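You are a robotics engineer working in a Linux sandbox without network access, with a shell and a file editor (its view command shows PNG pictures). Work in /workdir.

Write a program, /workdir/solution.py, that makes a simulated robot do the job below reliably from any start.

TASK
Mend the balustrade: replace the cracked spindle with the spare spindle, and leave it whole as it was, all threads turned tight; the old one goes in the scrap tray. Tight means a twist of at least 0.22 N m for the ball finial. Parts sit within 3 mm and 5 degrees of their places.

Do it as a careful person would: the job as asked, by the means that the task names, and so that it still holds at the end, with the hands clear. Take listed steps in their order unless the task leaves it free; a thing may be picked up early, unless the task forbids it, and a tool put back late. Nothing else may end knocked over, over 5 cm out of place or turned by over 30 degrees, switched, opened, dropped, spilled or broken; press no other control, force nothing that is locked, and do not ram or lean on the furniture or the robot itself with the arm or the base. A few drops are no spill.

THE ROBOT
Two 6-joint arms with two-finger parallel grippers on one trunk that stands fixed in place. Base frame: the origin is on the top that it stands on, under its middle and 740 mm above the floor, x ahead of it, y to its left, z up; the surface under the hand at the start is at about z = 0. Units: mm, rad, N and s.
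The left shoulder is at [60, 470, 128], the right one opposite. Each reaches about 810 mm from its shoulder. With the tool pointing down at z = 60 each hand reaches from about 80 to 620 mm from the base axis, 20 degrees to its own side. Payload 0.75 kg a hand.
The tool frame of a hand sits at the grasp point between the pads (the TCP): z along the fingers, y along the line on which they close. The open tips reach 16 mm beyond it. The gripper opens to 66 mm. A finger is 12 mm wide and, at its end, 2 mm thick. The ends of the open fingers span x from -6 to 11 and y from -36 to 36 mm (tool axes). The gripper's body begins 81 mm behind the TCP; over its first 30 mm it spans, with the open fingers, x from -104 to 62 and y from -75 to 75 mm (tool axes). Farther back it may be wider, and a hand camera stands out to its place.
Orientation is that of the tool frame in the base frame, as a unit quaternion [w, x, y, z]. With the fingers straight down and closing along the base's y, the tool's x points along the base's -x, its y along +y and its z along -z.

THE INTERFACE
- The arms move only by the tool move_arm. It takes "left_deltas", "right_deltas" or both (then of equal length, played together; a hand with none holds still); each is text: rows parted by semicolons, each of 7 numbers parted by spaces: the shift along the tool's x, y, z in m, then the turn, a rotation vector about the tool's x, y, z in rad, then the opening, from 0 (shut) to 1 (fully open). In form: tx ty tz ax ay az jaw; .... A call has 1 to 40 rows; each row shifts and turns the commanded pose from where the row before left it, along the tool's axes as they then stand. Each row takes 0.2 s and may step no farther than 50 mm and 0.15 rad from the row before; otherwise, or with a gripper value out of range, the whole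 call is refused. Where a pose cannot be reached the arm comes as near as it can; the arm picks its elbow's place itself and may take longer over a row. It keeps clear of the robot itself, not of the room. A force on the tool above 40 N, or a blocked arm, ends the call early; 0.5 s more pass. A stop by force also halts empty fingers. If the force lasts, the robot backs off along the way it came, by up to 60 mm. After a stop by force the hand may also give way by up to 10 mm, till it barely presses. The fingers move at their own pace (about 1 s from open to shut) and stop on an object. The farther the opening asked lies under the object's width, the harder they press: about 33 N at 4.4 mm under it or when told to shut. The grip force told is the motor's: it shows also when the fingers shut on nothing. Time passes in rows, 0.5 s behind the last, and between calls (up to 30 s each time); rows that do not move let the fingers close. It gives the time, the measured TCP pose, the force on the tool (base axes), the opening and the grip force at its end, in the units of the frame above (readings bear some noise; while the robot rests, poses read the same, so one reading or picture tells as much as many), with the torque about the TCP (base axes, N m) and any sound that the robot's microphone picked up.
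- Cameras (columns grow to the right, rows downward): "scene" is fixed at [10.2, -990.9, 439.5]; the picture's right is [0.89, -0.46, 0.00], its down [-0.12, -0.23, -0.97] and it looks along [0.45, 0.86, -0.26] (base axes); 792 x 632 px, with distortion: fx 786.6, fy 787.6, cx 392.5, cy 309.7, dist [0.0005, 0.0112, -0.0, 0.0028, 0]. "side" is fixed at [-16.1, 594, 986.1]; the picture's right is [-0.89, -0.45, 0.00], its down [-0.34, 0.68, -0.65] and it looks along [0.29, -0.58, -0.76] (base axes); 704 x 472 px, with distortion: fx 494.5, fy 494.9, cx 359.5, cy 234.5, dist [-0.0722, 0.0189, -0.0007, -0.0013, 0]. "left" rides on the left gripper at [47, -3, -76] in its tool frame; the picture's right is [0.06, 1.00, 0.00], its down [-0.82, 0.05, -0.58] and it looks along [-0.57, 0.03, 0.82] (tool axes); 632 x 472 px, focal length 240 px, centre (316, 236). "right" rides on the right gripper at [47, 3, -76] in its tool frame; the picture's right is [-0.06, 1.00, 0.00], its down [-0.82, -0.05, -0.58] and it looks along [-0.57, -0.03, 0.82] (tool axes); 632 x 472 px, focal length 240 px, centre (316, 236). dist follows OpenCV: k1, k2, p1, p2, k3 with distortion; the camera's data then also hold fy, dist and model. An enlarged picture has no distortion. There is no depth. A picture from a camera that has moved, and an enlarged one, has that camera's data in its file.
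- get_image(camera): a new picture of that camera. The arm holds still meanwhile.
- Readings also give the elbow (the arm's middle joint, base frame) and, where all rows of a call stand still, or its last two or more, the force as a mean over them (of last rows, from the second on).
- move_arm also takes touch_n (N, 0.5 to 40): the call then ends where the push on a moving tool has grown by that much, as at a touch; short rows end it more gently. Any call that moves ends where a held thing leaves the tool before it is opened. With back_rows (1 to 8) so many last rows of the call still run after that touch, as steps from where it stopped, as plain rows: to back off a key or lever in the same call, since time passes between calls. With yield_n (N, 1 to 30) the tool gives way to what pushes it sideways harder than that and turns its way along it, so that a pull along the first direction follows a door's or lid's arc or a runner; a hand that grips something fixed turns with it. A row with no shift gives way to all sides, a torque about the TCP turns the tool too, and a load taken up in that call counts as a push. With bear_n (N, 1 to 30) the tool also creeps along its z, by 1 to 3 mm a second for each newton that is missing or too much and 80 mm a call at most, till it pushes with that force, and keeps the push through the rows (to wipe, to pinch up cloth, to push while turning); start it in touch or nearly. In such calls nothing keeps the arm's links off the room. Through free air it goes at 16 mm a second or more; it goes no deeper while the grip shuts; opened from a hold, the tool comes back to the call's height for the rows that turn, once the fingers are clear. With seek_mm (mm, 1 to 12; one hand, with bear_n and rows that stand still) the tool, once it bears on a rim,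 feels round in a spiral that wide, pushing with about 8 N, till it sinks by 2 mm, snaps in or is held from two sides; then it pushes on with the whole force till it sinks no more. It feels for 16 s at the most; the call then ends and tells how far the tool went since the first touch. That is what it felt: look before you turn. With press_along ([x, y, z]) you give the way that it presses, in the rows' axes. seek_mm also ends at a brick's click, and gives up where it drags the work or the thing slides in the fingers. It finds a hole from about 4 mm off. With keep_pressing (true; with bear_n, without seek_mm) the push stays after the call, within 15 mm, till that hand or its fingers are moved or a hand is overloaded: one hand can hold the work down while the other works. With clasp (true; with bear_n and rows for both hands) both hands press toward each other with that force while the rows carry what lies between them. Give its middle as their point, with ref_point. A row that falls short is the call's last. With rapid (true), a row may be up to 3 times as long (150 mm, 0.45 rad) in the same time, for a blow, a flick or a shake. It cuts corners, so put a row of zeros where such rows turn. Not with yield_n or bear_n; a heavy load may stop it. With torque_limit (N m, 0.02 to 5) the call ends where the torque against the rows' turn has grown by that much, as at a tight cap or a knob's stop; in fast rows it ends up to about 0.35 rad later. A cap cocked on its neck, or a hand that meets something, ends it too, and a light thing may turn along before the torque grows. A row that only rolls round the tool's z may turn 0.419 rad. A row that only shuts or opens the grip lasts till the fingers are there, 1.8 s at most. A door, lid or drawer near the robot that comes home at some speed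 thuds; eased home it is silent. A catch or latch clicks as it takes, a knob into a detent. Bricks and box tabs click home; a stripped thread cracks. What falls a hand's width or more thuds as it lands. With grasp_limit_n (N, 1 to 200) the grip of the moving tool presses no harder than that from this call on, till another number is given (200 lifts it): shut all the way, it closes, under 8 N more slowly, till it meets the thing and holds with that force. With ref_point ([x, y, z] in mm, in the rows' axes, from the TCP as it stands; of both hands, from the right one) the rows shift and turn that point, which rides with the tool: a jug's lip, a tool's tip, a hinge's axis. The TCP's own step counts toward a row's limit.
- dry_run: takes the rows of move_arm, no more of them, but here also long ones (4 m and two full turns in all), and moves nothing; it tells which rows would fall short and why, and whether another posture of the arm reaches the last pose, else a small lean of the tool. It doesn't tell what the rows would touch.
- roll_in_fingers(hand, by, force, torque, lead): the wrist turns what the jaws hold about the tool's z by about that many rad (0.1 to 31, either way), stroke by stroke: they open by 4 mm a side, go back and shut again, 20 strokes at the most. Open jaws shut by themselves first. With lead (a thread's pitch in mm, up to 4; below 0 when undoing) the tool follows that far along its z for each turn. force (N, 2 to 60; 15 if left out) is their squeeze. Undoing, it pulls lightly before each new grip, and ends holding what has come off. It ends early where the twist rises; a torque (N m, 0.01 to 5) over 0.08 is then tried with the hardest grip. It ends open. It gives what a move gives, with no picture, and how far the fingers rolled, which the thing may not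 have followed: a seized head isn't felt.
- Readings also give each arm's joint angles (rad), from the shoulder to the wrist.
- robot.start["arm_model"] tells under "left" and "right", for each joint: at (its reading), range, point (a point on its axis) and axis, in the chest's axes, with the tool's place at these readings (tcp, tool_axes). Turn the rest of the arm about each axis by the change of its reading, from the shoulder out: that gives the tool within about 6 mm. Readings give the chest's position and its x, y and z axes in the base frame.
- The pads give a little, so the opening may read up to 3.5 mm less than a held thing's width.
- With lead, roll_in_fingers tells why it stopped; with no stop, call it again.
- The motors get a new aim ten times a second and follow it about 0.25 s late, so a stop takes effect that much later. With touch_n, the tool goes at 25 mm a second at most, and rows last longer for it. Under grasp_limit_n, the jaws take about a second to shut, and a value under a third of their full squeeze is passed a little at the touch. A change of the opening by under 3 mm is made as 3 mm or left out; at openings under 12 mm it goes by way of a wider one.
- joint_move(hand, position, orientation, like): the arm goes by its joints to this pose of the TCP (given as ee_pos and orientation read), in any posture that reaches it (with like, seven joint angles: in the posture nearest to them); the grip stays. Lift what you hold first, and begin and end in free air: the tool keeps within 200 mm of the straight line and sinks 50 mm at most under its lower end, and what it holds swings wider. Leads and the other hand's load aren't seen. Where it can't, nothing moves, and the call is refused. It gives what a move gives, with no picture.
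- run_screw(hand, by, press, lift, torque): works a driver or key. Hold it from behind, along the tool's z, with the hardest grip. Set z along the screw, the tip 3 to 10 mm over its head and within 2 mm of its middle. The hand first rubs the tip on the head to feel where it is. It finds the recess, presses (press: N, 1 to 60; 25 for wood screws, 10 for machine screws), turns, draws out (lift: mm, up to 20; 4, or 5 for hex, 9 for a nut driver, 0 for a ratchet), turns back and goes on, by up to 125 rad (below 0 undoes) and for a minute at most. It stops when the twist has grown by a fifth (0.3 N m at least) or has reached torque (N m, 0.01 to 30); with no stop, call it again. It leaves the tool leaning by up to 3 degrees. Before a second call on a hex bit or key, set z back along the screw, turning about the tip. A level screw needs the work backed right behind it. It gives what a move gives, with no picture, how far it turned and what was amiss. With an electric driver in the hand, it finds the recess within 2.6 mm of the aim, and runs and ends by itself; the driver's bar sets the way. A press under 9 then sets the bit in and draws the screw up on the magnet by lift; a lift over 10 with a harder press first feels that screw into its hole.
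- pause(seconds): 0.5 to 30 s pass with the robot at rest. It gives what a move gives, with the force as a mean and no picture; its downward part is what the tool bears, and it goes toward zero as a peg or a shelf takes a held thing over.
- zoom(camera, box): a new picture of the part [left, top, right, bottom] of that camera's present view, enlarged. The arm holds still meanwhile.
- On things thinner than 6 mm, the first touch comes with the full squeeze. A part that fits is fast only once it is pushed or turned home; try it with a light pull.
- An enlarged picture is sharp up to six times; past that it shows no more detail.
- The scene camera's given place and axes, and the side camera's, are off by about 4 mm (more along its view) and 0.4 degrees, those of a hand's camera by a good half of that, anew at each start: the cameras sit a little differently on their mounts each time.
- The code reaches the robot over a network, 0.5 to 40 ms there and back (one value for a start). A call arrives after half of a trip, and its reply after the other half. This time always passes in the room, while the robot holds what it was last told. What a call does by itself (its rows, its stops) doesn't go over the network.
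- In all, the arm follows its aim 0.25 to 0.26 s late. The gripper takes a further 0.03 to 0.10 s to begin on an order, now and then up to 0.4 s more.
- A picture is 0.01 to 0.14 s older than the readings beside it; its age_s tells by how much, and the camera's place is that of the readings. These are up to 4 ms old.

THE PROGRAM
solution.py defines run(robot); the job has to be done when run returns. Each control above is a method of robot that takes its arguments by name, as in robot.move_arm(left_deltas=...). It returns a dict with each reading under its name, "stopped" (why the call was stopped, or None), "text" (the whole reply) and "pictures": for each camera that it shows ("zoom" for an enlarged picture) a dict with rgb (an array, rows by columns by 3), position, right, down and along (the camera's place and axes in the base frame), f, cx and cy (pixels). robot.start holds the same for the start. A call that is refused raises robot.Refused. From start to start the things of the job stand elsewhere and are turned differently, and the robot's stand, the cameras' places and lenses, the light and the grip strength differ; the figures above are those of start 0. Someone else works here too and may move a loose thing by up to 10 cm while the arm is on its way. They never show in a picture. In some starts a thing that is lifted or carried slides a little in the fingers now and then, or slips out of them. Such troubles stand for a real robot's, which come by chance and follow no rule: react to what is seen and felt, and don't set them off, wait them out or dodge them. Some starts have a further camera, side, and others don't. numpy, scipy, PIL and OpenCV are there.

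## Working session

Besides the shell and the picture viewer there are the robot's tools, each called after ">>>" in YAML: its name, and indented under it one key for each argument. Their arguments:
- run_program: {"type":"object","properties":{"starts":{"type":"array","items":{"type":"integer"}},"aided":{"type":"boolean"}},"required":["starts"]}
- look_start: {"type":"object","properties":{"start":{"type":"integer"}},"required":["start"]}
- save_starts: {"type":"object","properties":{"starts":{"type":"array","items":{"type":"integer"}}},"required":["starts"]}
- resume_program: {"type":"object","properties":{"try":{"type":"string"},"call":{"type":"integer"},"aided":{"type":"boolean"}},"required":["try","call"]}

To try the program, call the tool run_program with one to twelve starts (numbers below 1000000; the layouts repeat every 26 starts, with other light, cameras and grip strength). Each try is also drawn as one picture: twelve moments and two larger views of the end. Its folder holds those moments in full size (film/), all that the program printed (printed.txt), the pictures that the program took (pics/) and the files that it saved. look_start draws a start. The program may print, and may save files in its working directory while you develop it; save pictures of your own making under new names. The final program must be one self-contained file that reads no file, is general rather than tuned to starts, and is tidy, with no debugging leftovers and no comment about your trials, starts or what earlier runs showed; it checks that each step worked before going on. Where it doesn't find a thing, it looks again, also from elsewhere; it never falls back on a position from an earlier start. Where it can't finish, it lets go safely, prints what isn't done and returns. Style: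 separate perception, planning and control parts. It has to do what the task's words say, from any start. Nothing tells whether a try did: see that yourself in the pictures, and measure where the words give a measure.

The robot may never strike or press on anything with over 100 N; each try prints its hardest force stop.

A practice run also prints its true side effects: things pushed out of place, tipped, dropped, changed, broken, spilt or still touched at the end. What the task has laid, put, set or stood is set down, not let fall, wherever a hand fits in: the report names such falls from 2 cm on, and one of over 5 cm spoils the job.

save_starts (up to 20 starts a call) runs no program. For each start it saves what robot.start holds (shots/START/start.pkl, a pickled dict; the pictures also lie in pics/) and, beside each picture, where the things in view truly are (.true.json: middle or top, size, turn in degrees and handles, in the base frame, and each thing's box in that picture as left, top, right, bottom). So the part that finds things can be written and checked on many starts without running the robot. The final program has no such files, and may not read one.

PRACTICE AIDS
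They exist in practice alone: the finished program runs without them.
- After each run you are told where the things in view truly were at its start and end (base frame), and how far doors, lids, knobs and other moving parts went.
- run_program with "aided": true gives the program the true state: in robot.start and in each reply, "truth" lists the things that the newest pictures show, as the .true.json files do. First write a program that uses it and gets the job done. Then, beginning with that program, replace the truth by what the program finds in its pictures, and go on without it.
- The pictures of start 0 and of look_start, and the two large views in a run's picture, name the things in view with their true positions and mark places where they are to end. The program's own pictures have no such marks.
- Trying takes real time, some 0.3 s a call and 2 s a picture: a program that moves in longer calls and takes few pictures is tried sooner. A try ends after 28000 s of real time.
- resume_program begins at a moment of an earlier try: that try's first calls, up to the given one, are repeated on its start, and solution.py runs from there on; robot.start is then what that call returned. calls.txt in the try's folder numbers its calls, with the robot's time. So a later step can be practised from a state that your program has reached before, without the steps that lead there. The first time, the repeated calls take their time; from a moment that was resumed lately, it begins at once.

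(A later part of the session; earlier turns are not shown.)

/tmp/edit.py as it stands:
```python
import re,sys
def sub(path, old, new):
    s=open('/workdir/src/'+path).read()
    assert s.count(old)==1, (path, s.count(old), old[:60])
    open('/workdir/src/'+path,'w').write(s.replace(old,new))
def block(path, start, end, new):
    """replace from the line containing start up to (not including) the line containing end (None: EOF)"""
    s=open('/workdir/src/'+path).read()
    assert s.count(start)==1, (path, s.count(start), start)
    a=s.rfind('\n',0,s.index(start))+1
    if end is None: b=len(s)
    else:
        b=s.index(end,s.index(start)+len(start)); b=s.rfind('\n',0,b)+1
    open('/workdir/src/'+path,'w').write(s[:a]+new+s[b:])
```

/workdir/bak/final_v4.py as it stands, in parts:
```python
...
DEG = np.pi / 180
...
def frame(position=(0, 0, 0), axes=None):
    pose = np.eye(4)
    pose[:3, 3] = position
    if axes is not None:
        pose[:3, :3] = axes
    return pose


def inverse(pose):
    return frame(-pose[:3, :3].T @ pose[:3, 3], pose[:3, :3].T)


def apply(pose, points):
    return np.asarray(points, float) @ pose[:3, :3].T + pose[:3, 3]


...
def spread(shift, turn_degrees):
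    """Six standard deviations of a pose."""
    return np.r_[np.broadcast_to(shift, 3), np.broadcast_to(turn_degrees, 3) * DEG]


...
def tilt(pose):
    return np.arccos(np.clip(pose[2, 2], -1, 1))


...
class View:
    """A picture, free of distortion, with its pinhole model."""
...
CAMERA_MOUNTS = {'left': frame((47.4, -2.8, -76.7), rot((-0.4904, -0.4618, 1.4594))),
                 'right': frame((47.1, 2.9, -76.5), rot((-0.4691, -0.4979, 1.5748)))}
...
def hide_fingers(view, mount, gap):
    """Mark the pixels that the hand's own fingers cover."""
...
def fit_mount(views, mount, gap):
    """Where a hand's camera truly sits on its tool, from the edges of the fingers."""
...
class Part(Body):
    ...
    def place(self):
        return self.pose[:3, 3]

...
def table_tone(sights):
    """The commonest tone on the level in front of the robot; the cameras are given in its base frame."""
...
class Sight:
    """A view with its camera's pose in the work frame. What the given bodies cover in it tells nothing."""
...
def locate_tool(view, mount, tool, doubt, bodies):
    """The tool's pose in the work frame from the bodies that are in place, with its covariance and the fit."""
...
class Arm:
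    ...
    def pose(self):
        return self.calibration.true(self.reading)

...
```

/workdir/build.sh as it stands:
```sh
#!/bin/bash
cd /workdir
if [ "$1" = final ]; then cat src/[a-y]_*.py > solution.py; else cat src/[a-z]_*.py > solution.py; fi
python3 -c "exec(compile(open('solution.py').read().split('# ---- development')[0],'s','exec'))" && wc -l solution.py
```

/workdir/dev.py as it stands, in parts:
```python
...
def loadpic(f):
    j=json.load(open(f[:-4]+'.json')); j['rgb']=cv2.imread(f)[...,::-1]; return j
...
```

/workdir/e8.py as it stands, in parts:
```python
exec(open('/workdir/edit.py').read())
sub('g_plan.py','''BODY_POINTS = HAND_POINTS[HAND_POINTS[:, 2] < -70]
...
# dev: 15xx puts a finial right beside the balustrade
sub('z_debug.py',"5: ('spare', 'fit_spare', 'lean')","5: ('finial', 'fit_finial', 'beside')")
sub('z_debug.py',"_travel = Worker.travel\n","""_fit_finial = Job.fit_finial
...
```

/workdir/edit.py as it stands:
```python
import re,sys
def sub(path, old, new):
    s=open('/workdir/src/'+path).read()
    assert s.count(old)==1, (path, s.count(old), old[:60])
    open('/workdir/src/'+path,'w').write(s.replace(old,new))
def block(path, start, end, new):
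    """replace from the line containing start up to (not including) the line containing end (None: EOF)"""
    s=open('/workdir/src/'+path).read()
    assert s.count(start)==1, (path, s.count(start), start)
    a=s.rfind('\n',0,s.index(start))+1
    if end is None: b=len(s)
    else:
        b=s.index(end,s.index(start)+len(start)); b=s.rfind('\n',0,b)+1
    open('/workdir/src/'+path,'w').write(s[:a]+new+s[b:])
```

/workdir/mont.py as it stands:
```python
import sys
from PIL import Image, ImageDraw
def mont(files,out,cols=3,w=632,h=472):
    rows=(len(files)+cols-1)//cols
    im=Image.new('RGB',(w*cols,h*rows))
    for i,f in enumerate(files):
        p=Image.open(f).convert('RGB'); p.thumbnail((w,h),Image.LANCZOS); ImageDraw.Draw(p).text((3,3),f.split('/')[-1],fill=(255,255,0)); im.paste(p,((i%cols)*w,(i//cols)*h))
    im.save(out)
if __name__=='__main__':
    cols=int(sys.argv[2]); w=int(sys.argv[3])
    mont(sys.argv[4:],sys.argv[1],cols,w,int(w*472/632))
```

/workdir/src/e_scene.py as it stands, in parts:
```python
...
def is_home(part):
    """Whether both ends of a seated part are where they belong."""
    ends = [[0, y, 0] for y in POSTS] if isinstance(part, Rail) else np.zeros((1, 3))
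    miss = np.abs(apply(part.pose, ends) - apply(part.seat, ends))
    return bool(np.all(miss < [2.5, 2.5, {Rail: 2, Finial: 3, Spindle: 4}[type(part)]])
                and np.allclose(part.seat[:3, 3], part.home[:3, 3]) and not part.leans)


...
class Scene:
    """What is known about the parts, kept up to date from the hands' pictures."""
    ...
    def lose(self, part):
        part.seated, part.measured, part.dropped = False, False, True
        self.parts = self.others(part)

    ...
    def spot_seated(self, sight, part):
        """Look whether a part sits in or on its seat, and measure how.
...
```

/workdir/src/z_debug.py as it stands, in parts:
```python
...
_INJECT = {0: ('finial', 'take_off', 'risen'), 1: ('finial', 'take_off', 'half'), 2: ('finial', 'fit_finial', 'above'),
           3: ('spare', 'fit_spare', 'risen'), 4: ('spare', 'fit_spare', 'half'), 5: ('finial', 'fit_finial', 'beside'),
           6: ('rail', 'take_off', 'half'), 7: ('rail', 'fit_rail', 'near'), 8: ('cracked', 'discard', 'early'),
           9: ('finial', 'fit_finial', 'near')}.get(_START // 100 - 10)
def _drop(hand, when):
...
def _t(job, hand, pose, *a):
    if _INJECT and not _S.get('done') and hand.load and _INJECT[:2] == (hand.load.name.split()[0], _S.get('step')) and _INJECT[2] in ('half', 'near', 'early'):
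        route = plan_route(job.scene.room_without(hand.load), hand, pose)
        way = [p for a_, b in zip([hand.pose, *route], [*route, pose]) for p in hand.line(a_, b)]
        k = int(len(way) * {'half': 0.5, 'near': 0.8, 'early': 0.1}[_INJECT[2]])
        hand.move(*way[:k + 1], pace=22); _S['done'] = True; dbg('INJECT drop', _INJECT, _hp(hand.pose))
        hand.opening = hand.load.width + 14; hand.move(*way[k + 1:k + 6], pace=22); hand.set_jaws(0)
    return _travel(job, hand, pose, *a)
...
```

```bash
cd /workdir; cmp solution.py bak/final_v4.py && echo same; python3 - <<'E'
L=[l.split() for l in open('runs/036_start8007/calls.txt')]
print(' '.join(f'{l[0]}@{float(l[1]):.0f}' for l in L[280:470] if l[3]!='move_arm'))
E
ls runs/036_start8007/pics | grep png | sort -n | sed -n 32,70p | tr '\n' ' '; cat src/e_scene.py
```

```text
same
283@529 286@533 301@550 312@568 326@580 331@589 333@595 346@617 349@622 353@630 358@638 371@648 380@666 383@670 386@674 389@681 392@688 395@694 399@700 402@705 407@716 413@727 417@732 424@743 428@749 433@757 436@760 440@765 443@770 447@776 451@785 454@790 460@800 466@811 470@816
329_right.png 344_right.png 356_left.png 370_left.png 376_left.png 378_left.png 391_left.png 395_left.png 399_right.png 404_right.png 417_right.png 427_right.png 430_right.png 433_right.png 436_right.png 439_right.png 443_right.png 447_right.png 450_right.png 455_left.png 461_right.png 466_right.png 473_left.png 477_left.png 482_right.png 485_right.png 489_right.png 493_right.png 497_right.png 501_left.png 504_left.png 510_right.png 517_left.png 521_left.png 527_right.png 531_left.png 534_left.png 539_right.png 545_right.png 

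# ======================================================================================
# Perception: keeping track of the scene
# ======================================================================================


class Room:
    """A map of the table in the work frame: where bare top has been seen, and how tall things are elsewhere."""
    CELL, REACH, TALL = 5.0, 750.0, 285.0
    LEVELS = np.array([0.0, 28.0, 46.0, 100.0, 150.0, 184.0])

    def __init__(self):
        line = spaced(-self.REACH, self.REACH, self.CELL)
        self.spots = np.stack([*np.meshgrid(line, line), np.zeros((len(line), len(line)))], -1)
        self.bare = np.zeros(self.spots.shape[:2], bool)
        self.bodies = self.to_parts = self.to_unknown = None

    def learn(self, sight):
        near = np.linalg.norm(self.spots - sight.camera[:3, 3], axis=-1) < 2 * sight.camera[2, 3]
        self.bare[near] |= sight.likeness('table', self.spots[near]) > 0.3

    def cells(self, points):
        return np.clip((points[..., :2] + self.REACH) / self.CELL, 0, len(self.bare) - 1).astype(np.int32)

    def cover(self, points, margin):
        mask, outline = np.zeros(self.bare.shape, np.uint8), cv2.convexHull(self.cells(points))
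        cv2.fillConvexPoly(mask, outline, 1)
        return cv2.polylines(mask, [outline], True, 1, 1 + int(2 * margin / self.CELL)) > 0

    def furnish(self, bodies, keep_out):
        """Work out how far each cell is from unknown ground and, level by level, from any taller part."""
        unknown = cv2.morphologyEx(np.uint8(~self.bare), cv2.MORPH_OPEN, np.ones((4, 4), np.uint8)) > 0
        heights = np.zeros(unknown.shape)
        for hull in (apply(body.pose, shape.hull()) for body in bodies for shape in body.shapes):
            heights = np.maximum(heights, self.cover(hull, 0) * hull[:, 2].max())
            shade = unknown & self.cover(hull, 25)
            heights, unknown = np.maximum(heights, 10 * shade), unknown & ~shade
        for hull in keep_out:
            unknown |= self.cover(hull, 0)
        maps = [cv2.distanceTransform(np.uint8(free), cv2.DIST_L2, 5)
                for free in (~unknown, *(heights <= level for level in self.LEVELS))]
        maps = np.minimum(maps, len(heights)) * self.CELL
        self.bodies, self.to_unknown, self.to_parts = bodies, maps[0], maps[1:]

    def clearances(self, points, headroom=10.0):
        """The least level distance of each set of points from parts, and from unknown ground, which counts as tall."""
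        column, row = np.moveaxis(self.cells(points), -1, 0)
        level = np.maximum(np.searchsorted(self.LEVELS, points[..., 2] - headroom) - 1, 0)
        unknown = np.where(points[..., 2] > self.TALL + headroom, np.inf, self.to_unknown[row, column])
        return self.to_parts[level, row, column].min(-1), unknown.min(-1)

    def clearance(self, points, headroom=10.0):
        return np.minimum(*self.clearances(points, headroom))

    def brushing(self, points, margin=4.0):
        """By how much in all the points come within a margin of the boxes that bound the parts' shapes."""
        total = 0.0
        for body in self.bodies:
            local = apply(inverse(body.pose), points)
            for hull in (shape.hull() for shape in body.shapes):
                outside = np.linalg.norm(local - np.clip(local, hull.min(0), hull.max(0)), axis=1)
                total += np.maximum(margin - outside, 0).sum()
        return total

    def free_places(self):
        return self.spots[::2, ::2][np.minimum(self.to_parts[0], self.to_unknown)[::2, ::2] > 25]


def is_home(part):
    """Whether both ends of a seated part are where they belong."""
    ends = [[0, y, 0] for y in POSTS] if isinstance(part, Rail) else np.zeros((1, 3))
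    miss = np.abs(apply(part.pose, ends) - apply(part.seat, ends))
    return bool(np.all(miss < [2.5, 2.5, {Rail: 2, Finial: 3, Spindle: 4}[type(part)]])
                and np.allclose(part.seat[:3, 3], part.home[:3, 3]) and not part.leans)


def rail_evidence(sight, pose, others):
    """From -2 (the rail is not there) over 0 (an end is out of sight) to 2 (both ends and any holes show).

    Its long edges and its row of holes alone would also fit one hole further on."""
    flat = tilt(pose) < 45 * DEG

    def wooden(sight, reach):
        patch = np.array([[x, reach + y, 16 if flat else 8] for x in (-9, -3, 3, 9) for y in (-2, 2)])
        points = apply(pose, [patch, patch * [1, -1, 1]])
        return np.mean(sight.likeness('wood', points) - sight.likeness('table', points), axis=1)

    holes = sight.likeness('wood', apply(pose, [[0, y, 16] for y in (*POSTS, *SEATS)]))
    if flat and holes.mean() > 0 or wooden(sight.past(others), 180).max() > 1:
        return -2
    return wooden(sight, 158).min()


def measure_grip(sight, part, tool, grip, others):
    """How a part sits in the fingers; it may have slid, or swung about the line on which they close."""
    pivot = frame(inverse(grip)[:3, 3], tool[:3, :3])
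    spreads = {Finial: spread((3, 0.6, 2), 0), Rail: spread((3, 0.6, 2), (1, 3, 1)),
               Spindle: spread((2, 0.6, 2), (1, 5, 0))}[type(part)]

    def fitted(guess, reaches=(8, 5, 3, 3)):
        return refine([sight], Body(part.shapes, guess), others, spreads, reaches, pivot)

    pose, fit = fitted(tool @ grip)
    rivals = [fitted(shifted(tool @ grip, -slide * UP)) for slide in (-6, 6, 12, 18) if fit.share < 0.85]
    swings = {Finial: [0], Rail: range(-40, 41, 8), Spindle: range(-104, 105, 8)}[type(part)]
    rivals += [fitted(tool @ frame(axes=rot([0, swing * DEG, 0])) @ grip, (20, 12, 6, 3, 3))
               for swing in swings if fit.share < 0.7]
    better = [rival for rival in rivals if rival[1].matched > 28 and rival[1].support > 1.1 * fit.support]
    pose, fit = max(better, key=lambda rival: rival[1].support, default=(pose, fit))
    return inverse(tool) @ pose if fit.share > 0.55 and fit.matched > 20 else grip


class Scene:
    """What is known about the parts, kept up to date from the hands' pictures."""

    def __init__(self):
        self.frame = Part('balustrade', FRAME, seated=True)
        self.rail = Rail('rail', RAIL, frame((0, 0, POST_TOP)), seated=True)
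        self.finials = [Finial('finial', FINIAL, frame((0, y, RAIL_TOP)), seated=True) for y in POSTS]
        self.spindles = [Spindle('spindle', spindle('pale'), frame((0, y, BASE_TOP)), seated=True) for y in SEATS]
        self.spare, self.cracked = Spindle('spare spindle', spindle('pale')), None
        self.block = Container('block with the spare', BLOCK + spindle('pale', BLOCK_TOP), np.pi / 2)
        self.tray = Container('tray', TRAY, np.pi)
        self.parts = [self.frame, self.rail, *self.finials, *self.spindles]
        for part in self.spindles:
            part.measured = False
        self.room, self.keep_out, self.hint = Room(), [], None

    def others(self, *left_out):
        return [part for part in self.parts if part not in left_out]

    def add(self, part):
        self.parts = self.others(part) + [part]

    def lose(self, part):
        part.seated, part.measured, part.dropped = False, False, True
        self.parts = self.others(part)

    def room_without(self, part, reserved=()):
        self.room.furnish([*self.others(part), *reserved], self.keep_out)
        return self.room

    def place_tool(self, hand, view, reading):
        """Find where a picture was taken from, and let the arm learn from it."""
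        expected = hand.calibration.true(reading)
        tool, covariance, fit = locate_tool(view, hand.mount, expected, hand.calibration.doubt(reading), self.parts)
        if fit.share < 0.5 or fit.matched < 60:
            return expected
        hand.calibration.learn(reading, tool, covariance)
        return tool

    def sight(self, hand, view, tool):
        sight = Sight(view, tool @ hand.mount, hand.table)
        self.room.learn(sight)
        return sight

    def look(self, hand):
        view = hand.snap()
        hide_fingers(view, hand.mount, hand.gap)
        return self.sight(hand, view, self.place_tool(hand, view, hand.reading))

    def tie(self, hand, shots):
        """From a first round of (view, reading), learn the hand's camera and where the balustrade stands."""
        hand.mount = fit_mount([view for view, _ in shots], CAMERA_MOUNTS[hand.side], hand.gap)
        for view, _ in shots:
            hide_fingers(view, hand.mount, hand.gap)
        hand.table = table_tone([(view, reading @ hand.mount) for view, reading in shots])
        whole, doubt = FRAME + [Box([0, 0, POST_TOP + 8], [32, 336, 16], 'wood')], np.diag(spread(10, 2) ** 2)
        guesses, fits = [], []
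        for k, (view, reading) in enumerate(shots):
            sight = Sight(view, reading @ hand.mount, hand.table)
            guesses += [(*found, k) for found in search(sight, whole, (270, 0), 300, np.eye(4), 2 * np.pi)]
        for _, pose, k in sorted(guesses, key=lambda guess: -guess[0])[:6]:
            view, reading = shots[k]
            tool, _, fit = locate_tool(view, hand.mount, inverse(pose) @ reading, doubt, self.parts)
            fits.append((fit.support * fit.share, k, tool))
        quality, k, tool = max(fits, key=lambda fit: fit[0], default=(0, 0, None))
        if quality < 60:
            return False
        axes = rot_z(heading(tool @ inverse(shots[k][1])))
        place = frame((tool[:3, 3] - axes @ shots[k][1][:3, 3]) * [1, 1, 0], axes)
        hand.calibration = Calibration(hand.kinematics, place)
        hand.calibration.learn(shots[k][1], tool, np.diag(spread(2, 0.5) ** 2))
        for view, reading in shots[k:] + shots[:k]:
            self.place_tool(hand, view, reading)
        self.keep_out = [apply(hand.calibration.base(), ROBOT_GROUND)]
        return True

    def match(self, sight, part, pose, spreads, reaches=(14, 8, 5, 3, 3), strict=False):
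        """Fit a resting part from a guess at its pose. Gives the pose and its support.

        The support is 0 if the part is not there or, when strict, if the picture leaves its place in doubt."""
        pivot = frame(part.middle, rot_z(heading(pose)))
        pose, fit = refine([sight], Body(part.shapes, pose), self.others(part), spreads, reaches, pivot)
        doubt = np.max(np.sqrt(fit.covariance.diagonal()[:2]) * spreads[:2])
        if fit.share < 0.55 or fit.matched < 15 or strict and doubt > 1:
            return pose, 0
        if part is self.rail and rail_evidence(sight, pose, self.others(part)) < (0.4 if strict else -0.6):
            return pose, 0
        return pose, fit.support

    def leeway(self, part, shift, turn):
        """How far a resting part may be from a guess: one that has fallen may lie askew."""
        if part.dropped:
            return spread((shift, shift, 2.5), (turn, 0 if isinstance(part, Rail) else turn, turn))
        return spread((shift, shift, 1.0), (0, 0, turn if part.stand[1] else 0))

    def settle_on(self, part, pose):
        """Take a measured pose as the part's, keeping track of which of its like ends is which."""
        if part.stand[1]:
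            turn = heading(part.pose) - heading(pose)
            pose = pose @ frame(axes=rot_z(turn - wrapped(turn, part.stand[1])))
        part.pose = pose if part.dropped else shifted(pose, -pose[2, 3] * UP)
        self.add(part)

    def spot(self, sights, part, centre, radius):
        """Find a loose part near a place. The likeliest guess is kept as a hint for a closer look."""
        tall = [Body([shape], other.pose) for other in self.others(part) for shape in other.shapes
                if apply(other.pose, shape.hull())[:, 2].max() > 40]
        guesses = [(score, pose, sight) for sight in (sight.past(tall) for sight in sights) for rest in part.rests()
                   for score, pose in search(sight, part.shapes, centre, radius, *rest) if score > 0.2]
        guesses, found = sorted(guesses, key=lambda guess: -guess[0])[:8], []
        self.hint = guesses[0][1] if guesses and guesses[0][0] > 0.35 else None
        for score, pose, sight in guesses:
            pose, support = self.match(sight, part, pose, self.leeway(part, 8, 5), strict=True)
            if support:
                found.append((score * support, pose))
        if found:
            self.settle_on(part, max(found, key=lambda option: option[0])[1])
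        return bool(found)

    def spot_seated(self, sight, part):
        """Look whether a part sits in or on its seat, and measure how.

        A rail may sit one hole further on; a spindle may lean on a neighbour, its tenon in the mouth of the hole."""
        play = 0.6 if isinstance(part, Finial) else 1.5
        spreads, offsets = spread((play, play, 5), 0), [(0, 0, 0), (0, 0, 8)]
        if isinstance(part, Rail):
            spreads, offsets = spread((play, play, 5), (2, 1, 1)), [(0, 0, 0), (0, 0, 12), (0, 0, 24)]
            offsets += [(0, side * (SEATS[1] - SEATS[0]), 4) for side in (-1, 1)]
        fits = [self.match(sight, part, shifted(part.seat, offset), spreads) for offset in offsets]
        if isinstance(part, Spindle):
            leaning = [part.seat @ frame((0, 4 * side, 8), rot([-side * 25 * DEG, 0, 0])) for side in (-1, 1)]
            leaning = [self.match(sight, part, pose, spread(2, (5, 3, 0))) for pose in leaning]
            fits += [(pose, support) for pose, support in leaning if tilt(pose) > LEANING]
        fits = [(support, pose) for pose, support in fits if support and pose[2, 3] > part.seat[2, 3] - 4]
        if fits:
            part.pose, part.seated, part.dropped = max(fits, key=lambda fit: fit[0])[1], True, False
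            self.add(part)
        return bool(fits)

    def confirm(self, sight, part):
        """Check that a loose part is about where it is thought to be, and correct its place."""
        pose, support = self.match(sight, part, part.pose, self.leeway(part, 3, 2), (8, 5, 3, 3))
        if support:
            self.settle_on(part, pose)
        return bool(support)

    def refresh(self, sight, load):
        """Follow the loose parts in view, and tell whether one of them has been moved."""
        moved = False
        for part in self.others(load):
            before = part.place
            in_view = sight.view.sees(sight.view.project(sight.camera, apply(part.pose, part.hull))).mean() > 0.7
            near = np.linalg.norm((part.place - sight.camera[:3, 3])[:2]) < 300
            if part.seated or not (in_view and near):
                continue
            if not self.match(sight, part, part.pose, self.leeway(part, 3, 2))[1]:
                moved |= self.spot([sight], part, before, 130) and np.linalg.norm(part.place - before) > 8
        return moved

    def check_load(self, hand):
        """Look at the load and correct how it sits in the fingers."""
        sight, part = self.look(hand), hand.load
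        tool = sight.camera @ inverse(hand.mount)
        hand.grip = measure_grip(sight, part, tool, hand.grip, self.others(part))
        part.pose = tool @ hand.grip
        return sight

    def greyness(self, sight, part):
        """From -2 for a sound, pale spindle to 2 for a weathered, cracked one."""
        points = apply(part.pose, np.outer(np.arange(20, 100, 4), UP))
        return np.mean(sight.likeness('grey', points) - sight.likeness('pale', points))
```

View /workdir/runs/036_start8007/film.png

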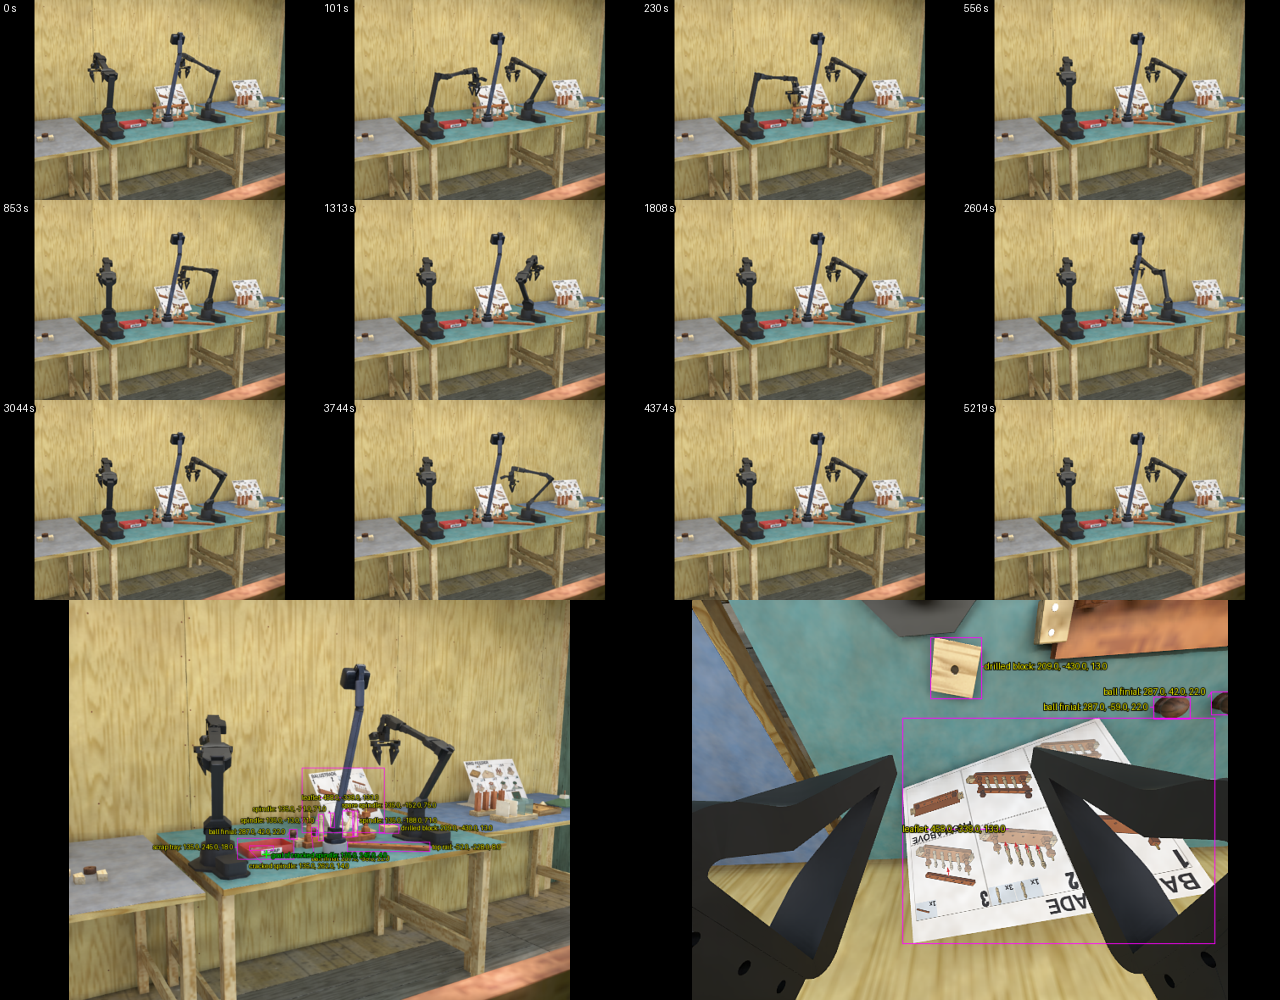

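```bash
cd /workdir && P=runs/036_start8007/pics; python3 mont.py /tmp/m.png 3 632 $P/399_right.png $P/404_right.png $P/417_right.png $P/427_right.png $P/430_right.png $P/433_right.png $P/436_right.png $P/439_right.png $P/443_right.png; sed -n 352,400p runs/036_start8007/calls.txt | awk '{d=$2-p; p=$2; printf "%s:%s(%.1f) ", $1, substr($4,1,3), d}'
```

```text
352:mov(630.0) 353:get(0.0) 354:mov(1.9) 355:mov(2.9) 356:mov(0.8) 357:mov(2.1) 358:get(0.1) 359:mov(1.0) 360:mov(0.8) 361:mov(0.7) 362:mov(0.7) 363:mov(0.8) 364:mov(1.5) 365:mov(0.7) 366:mov(0.8) 367:mov(0.9) 368:mov(1.0) 369:mov(0.7) 370:mov(1.1) 371:get(0.0) 372:mov(4.4) 373:mov(4.0) 374:mov(0.8) 375:mov(2.2) 376:mov(1.7) 377:mov(1.6) 378:mov(1.7) 379:mov(1.3) 380:get(0.0) 381:mov(2.6) 382:mov(1.1) 383:get(0.1) 384:mov(2.9) 385:mov(1.1) 386:get(0.1) 387:mov(5.4) 388:mov(1.1) 389:get(0.1) 390:mov(6.0) 391:mov(1.1) 392:get(0.1) 393:mov(4.5) 394:mov(1.2) 395:get(0.0) 396:mov(4.3) 397:mov(0.8) 398:mov(1.1) 399:get(0.0) 400:mov(3.6) 
```

View /tmp/m.png

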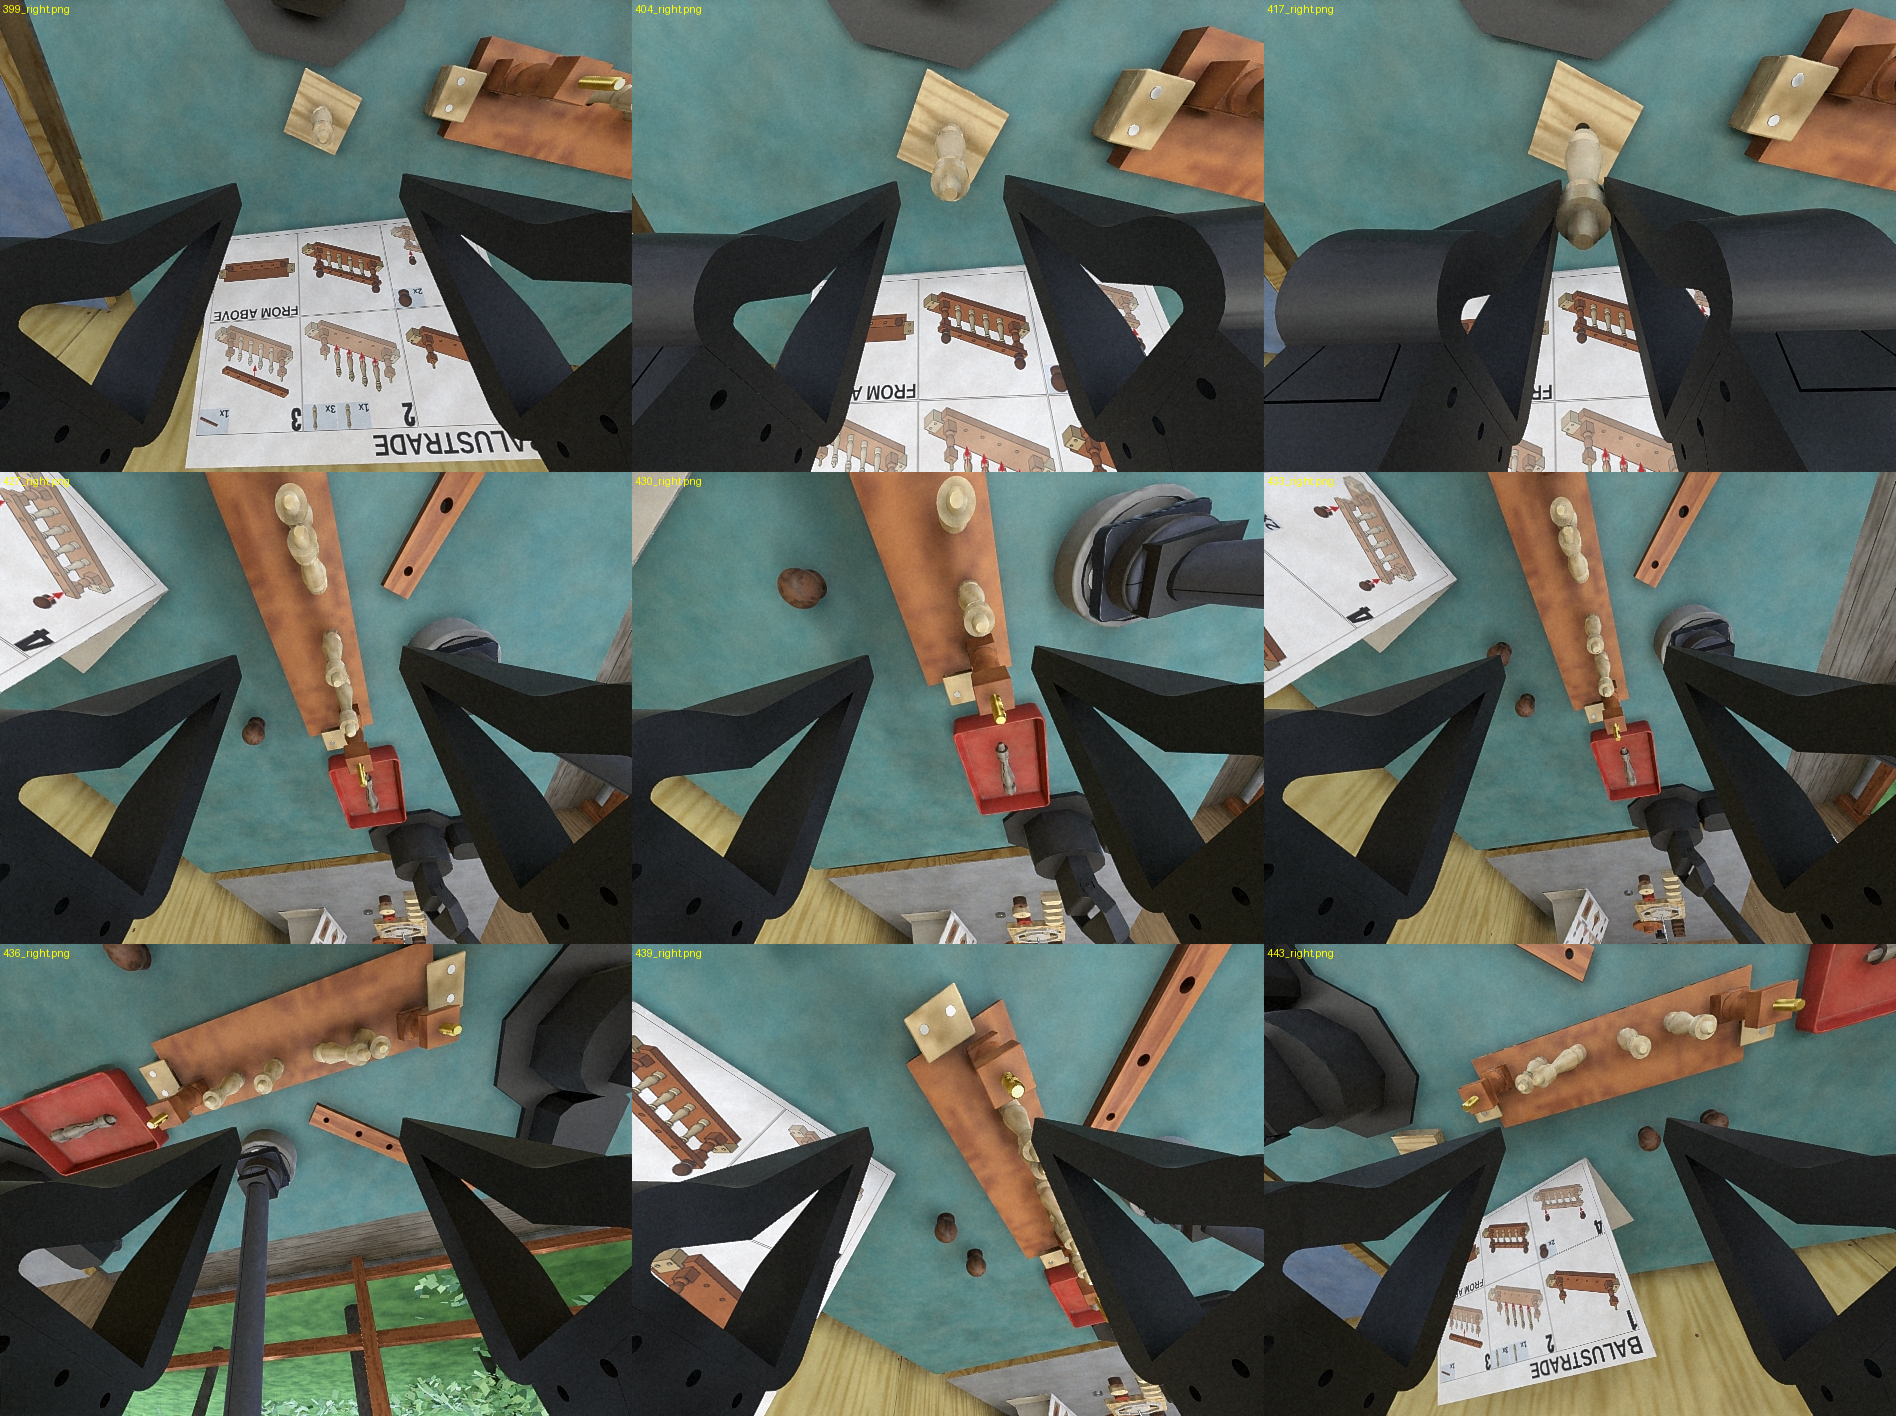

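```bash
cd /workdir && cat > solution.py <<'E'
def run(robot):
    r = robot.start
    print([l for l in r['text'].split('\n') if l.startswith(('stopped', 'right_ee', 'right_f', 'sound', 'heard'))])
    print([t for t in robot.get_image(camera='right').get('truth', []) if 'spare' in t['name']])
E
cat t_lean.py; cat src/c_models.py | sed -n 60,146p
```

```text
exec(open('/workdir/dev.py').read())
P='/workdir/runs/021_start2054/pics/'
rights=sorted(glob.glob(P+'*_right.png'))[1:7]
mount=fit_mount([View(loadpic(f)) for f in rights],CAMERA_MOUNTS['right'],66.0)
def cam_of(j): return frame(np.array(j['position'])-[285,-100,0],np.array([j['right'],j['down'],j['along']]).T)
vs=[]
for f in rights:
    j=loadpic(f); v=View(j); hide_fingers(v,mount,66.); vs.append((v,cam_of(j)))
table=table_tone(vs)
for n in (411,428,447,458,472):
    j=loadpic(P+'%d_right.png'%n); v=View(j); hide_fingers(v,mount,66.0)
    sc=Scene(); sc.parts=[sc.frame]+[sc.spindles[k] for k in (0,2,3)]
    tool,cov,fit=locate_tool(v,mount,cam_of(j)@inverse(CAMERA_MOUNTS['right']),np.diag(spread(8,2)**2),sc.parts)
    s=Sight(v,tool@mount,table); p=sc.spare; p.seat=p.home=sc.spindles[1].home; p.dropped=True
    print(n,fit.share,fit.matched,sc.spot_seated(s,p),apply(p.pose,p.middle),tilt(p.pose)/DEG,is_home(p))
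BLOCK_TOP, TRAY_FLOOR = 26.0, 4.0
LEANING = 12 * DEG
SPINDLE_PROFILE = [(-13, 5), (0, 5), (0, 10.5), (11, 10.5), (15, 6.5), (30, 11), (66, 6), (77, 6), (82, 9), (86, 6),
                   (88, 9.5), (99, 9.5), (99, 5), (108, 5), (111, 2.8)]

FRAME = [Box([20, 0, 11], [100, 350, 22], 'wood'),
         *(Box([24.8, y, 16.75], [48, 39, 33.5], 'pale') for y in (-184.8, 184.8)),
         *(Box([0, y, z], [27, 27, 22], 'wood', False) for y in POSTS for z in (33, 111)),
         *(Lathe([0, y, 0], [(44, 12), (100, 12)], 'wood', False) for y in POSTS),
         *(Lathe([0, y, 0], [(POST_TOP, 4), (STUD_TOP, 4)], 'brass', False) for y in POSTS)]
RAIL = [Box([0, 0, 8], [32, 336, 16], 'wood'), *(Hole([0, y, 16], 5.55) for y in SEATS),
        *(Hole([0, y, 16], 4.55) for y in POSTS)]
FINIAL = [Ball([0, 0, BALL_HEIGHT], BALL_RADIUS, 'dark'), Lathe([0, 0, 0], [(0, 13.3), (8, 13.3), (10, 11)], 'dark')]
BLOCK = [Box([0, 0, 13], [70, 70, 26], 'pale')]
TRAY = [Box([0, 0, 2], [120, 200, 4], 'red'),
        *(Box([x, 0, 16.5], [3, 200, 33], 'red') for x in (-58.5, 58.5)),
        *(Box([0, y, 16.5], [120, 3, 33], 'red') for y in (-98.5, 98.5))]
# The ground under the robot's own column, which leans back from the origin of its base frame.
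ROBOT_GROUND = np.array([[x, y, 0] for x in (-405, 45) for y in (-45, 45)])


def spindle(stuff, foot=0.0):
    return [Lathe([0, 0, foot], SPINDLE_PROFILE, stuff)]


def lying(middle, height, slope):
    """The pose of a round thing that lies on its side."""
    return frame((0, -middle, height), rot([(slope - 90) * DEG, 0, 0]))


def on_table_or_base(*rests):
    return [(shifted(pose, level * UP), period) for pose, period in rests for level in (0, BASE_TOP)]


class Part(Body):
    """A thing of the job, with what is known of its state.

    `stand` and `falls` are its ways to rest on a level top, as (pose, the turn after which its looks repeat).
    A part is seated while a hole or a stud holds it in place; `seat` is where that is or last was."""
    stand, falls, width = (np.eye(4), 0.0), (), 0.0

    def __init__(self, name, shapes, home=np.eye(4), seated=False):
        super().__init__(shapes, home, measured=seated)
        self.name, self.home, self.seat = name, home, home
        self.seated, self.dropped = seated, False

    @property
    def place(self):
        return self.pose[:3, 3]

    @property
    def hull(self):
        return np.vstack([shape.hull() for shape in self.shapes])

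    @property
    def middle(self):
        return (self.hull.min(0) + self.hull.max(0)) / 2

    @property
    def lies(self):
        return tilt(self.pose) > 45 * DEG

    @property
    def leans(self):
        return LEANING < tilt(self.pose) and not self.lies

    def rests(self):
        return self.falls if self.dropped else [self.stand]


class Container(Part):
    def __init__(self, name, shapes, period):
        super().__init__(name, shapes)
        self.stand = (np.eye(4), period)


class Rail(Part):
    stand, width = (np.eye(4), np.pi), 32.0
    falls = [*on_table_or_base(stand), (frame((-8, 0, 16), rot([0, 90 * DEG, 0])), np.pi)]


class Finial(Part):
    falls, width = on_table_or_base(Part.stand, (lying(21, 13.1, 9), 2 * np.pi)), 34.0


class Spindle(Part):
    falls, width = on_table_or_base((lying(49, 10.5, 0), 2 * np.pi), (frame(TENON * UP), 0.0)), 19.0
```

>>> resume_program:
  try: "036_start8007"
  call: 375
  aided: true

```text
start 8007: the program ran to its end; ended at 660 s after 1 calls; force stops 0; side effects: none; picture: runs/037_start8007/film.png
truly, at the start (base frame, mm): spindle middle [135.0, -13.0, 71.0], turned -90.0 degrees; spindle middle [135.0, -71.0, 71.0], turned -90.0 degrees; spare spindle middle [209.0, -430.0, 75.0], turned -103.0 degrees; spindle middle [135.0, -187.0, 71.0], turned -90.0 degrees; top rail middle [135.0, -100.0, 130.0], turned -90.0 degrees; ball finial middle [135.0, 45.0, 159.0], turned -90.0 degrees; ball finial middle [135.0, -245.0, 159.0], turned -90.0 degrees; cracked spindle middle [135.0, -129.0, 71.0], turned -90.0 degrees; gallery scrap top [135.0, 245.0, 4.0], turned -90.0 degrees; leaflet middle [458.0, -339.0, 133.0], turned -72.0 degrees; drilled block middle [209.0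, -430.0, 13.0], turned -103.0 degrees
truly, at the end (base frame, mm): spindle middle [135.0, -13.0, 71.0], turned -90.0 degrees; spindle middle [135.0, -71.0, 71.0], turned -90.0 degrees; spare spindle middle [135.0, -152.0, 75.0], turned -14.0 degrees; spindle middle [135.0, -188.0, 71.0], turned -90.0 degrees; top rail middle [-52.0, -228.0, 8.0], turned -130.0 degrees; ball finial middle [287.0, 42.0, 22.0], turned -15.0 degrees; ball finial middle [287.0, -59.0, 22.0], turned 32.0 degrees; cracked spindle middle [135.0, 262.0, 14.0], turned 177.0 degrees; gallery scrap top [135.0, 245.0, 4.0], turned -90.0 degrees; drilled block middle [209.0, -430.0, 13.0], turned -103.0 degrees; scrap tray middle [135.0, 245.0, 18.0], turned -90.0 degrees; leaflet middle [458.0, -339.0, 133.0], turned -72.0 degrees
['right_ee_pos: [139.4, -128.3, 152.0]', 'right_ft_force: [-0.6, 0.2, 0.7]', 'right_finger_gap: 0.0', 'right_finger_force: 23.2', 'stopped in row 8 (right hand): the held thing left the tool; the commanded pose is now the measured one']
[{'name': 'spare spindle', 'centre': [135.0, -152.0, 75.0], 'size': [21.0, 21.0, 124.0], 'yaw': -14.0, 'tilt': 23, 'foot_top_z': [13.0, 137.0]}]
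```

```bash
cd /workdir && cp bak/final_v4.py solution.py; ls runs | tail -1; ls runs/$(ls runs | tail -1)/pics
```

```text
037_start8007
424_right.json
424_right.png
```

```bash
cd /workdir && cmp solution.py bak/final_v4.py && cp -r src bak/src_v4 && python3 - <<'E'
exec(open('/workdir/edit.py').read())
sub('e_scene.py','''    def lose(self, part):
        part.seated, part.measured, part.dropped = False, False, True
''','''    def lose(self, part):
        """Give up a part's pose. It may have fallen into the nearer of its last seat and its home."""
        part.seat = min(part.seat, part.home, key=lambda seat: np.linalg.norm(seat[:2, 3] - part.place[:2]))
        part.seated, part.measured, part.dropped = False, False, True
''')
E
./build.sh && cat > t_lean2.py <<'E'
exec(open('/workdir/dev.py').read())
P='/workdir/runs/036_start8007/pics/'
rights=sorted(glob.glob(P+'0*_right.png'))[1:7]
mount=fit_mount([View(loadpic(f)) for f in rights],CAMERA_MOUNTS['right'],66.0)
def cam_of(j): return frame(np.array(j['position'])-[135,-100,0],np.array([j['right'],j['down'],j['along']]).T)
vs=[]
for f in rights:
    j=loadpic(f); v=View(j); hide_fingers(v,mount,66.); vs.append((v,cam_of(j)))
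table=table_tone(vs)
for n in (427,433,436,443):
    j=loadpic(P+'%d_right.png'%n); v=View(j); hide_fingers(v,mount,66.0)
    sc=Scene(); sc.parts=[sc.frame]+[sc.spindles[k] for k in (0,2,3)]
    tool,cov,fit=locate_tool(v,mount,cam_of(j)@inverse(CAMERA_MOUNTS['right']),np.diag(spread(8,2)**2),sc.parts)
    s=Sight(v,tool@mount,table); p=sc.spare; p.home=sc.spindles[1].home; p.seat=frame((74,-330,26)); p.pose=frame((2,-29,57)); sc.lose(p)
    print(n,'%.2f'%fit.share,fit.matched,sc.spot_seated(s,p),apply(p.pose,p.middle).round(1),'tilt %.0f'%(tilt(p.pose)/DEG),is_home(p))
E
python3 t_lean2.py
```

```text
2268 solution.py
427 0.98 170 True [ -0.1 -51.7  74.8] tilt 23 False
433 1.00 146 True [ -0.4 -52.   74.3] tilt 22 False
436 0.91 156 True [ -2.  -53.4  74.7] tilt 23 False
443 0.98 179 True [  0.2 -52.9  73.7] tilt 23 False
```

```bash
cd /workdir && python3 - <<'E'
exec(open('/workdir/edit.py').read())
sub('z_debug.py',"""9: ('finial', 'fit_finial', 'near')}""","""9: ('finial', 'fit_finial', 'near'), 11: ('spare', 'fit_spare', 'late')}""")
sub('z_debug.py',"""_INJECT[2] in ('half', 'near', 'early')""","""_INJECT[2] in ('half', 'near', 'early', 'late')""")
sub('z_debug.py',"""        k = int(len(way) * {'half': 0.5, 'near': 0.8, 'early': 0.1}[_INJECT[2]])
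""","""        k = len(way) - 2 - _START % 3 if _INJECT[2] == 'late' else int(len(way) * {'half': 0.5, 'near': 0.8, 'early': 0.1}[_INJECT[2]])
""")
E
./build.sh; python3 -c "print(8007%26, [s for s in range(2100,2130) if s%26==8007%26])"
```

```text
2268 solution.py
25 [2105]
```

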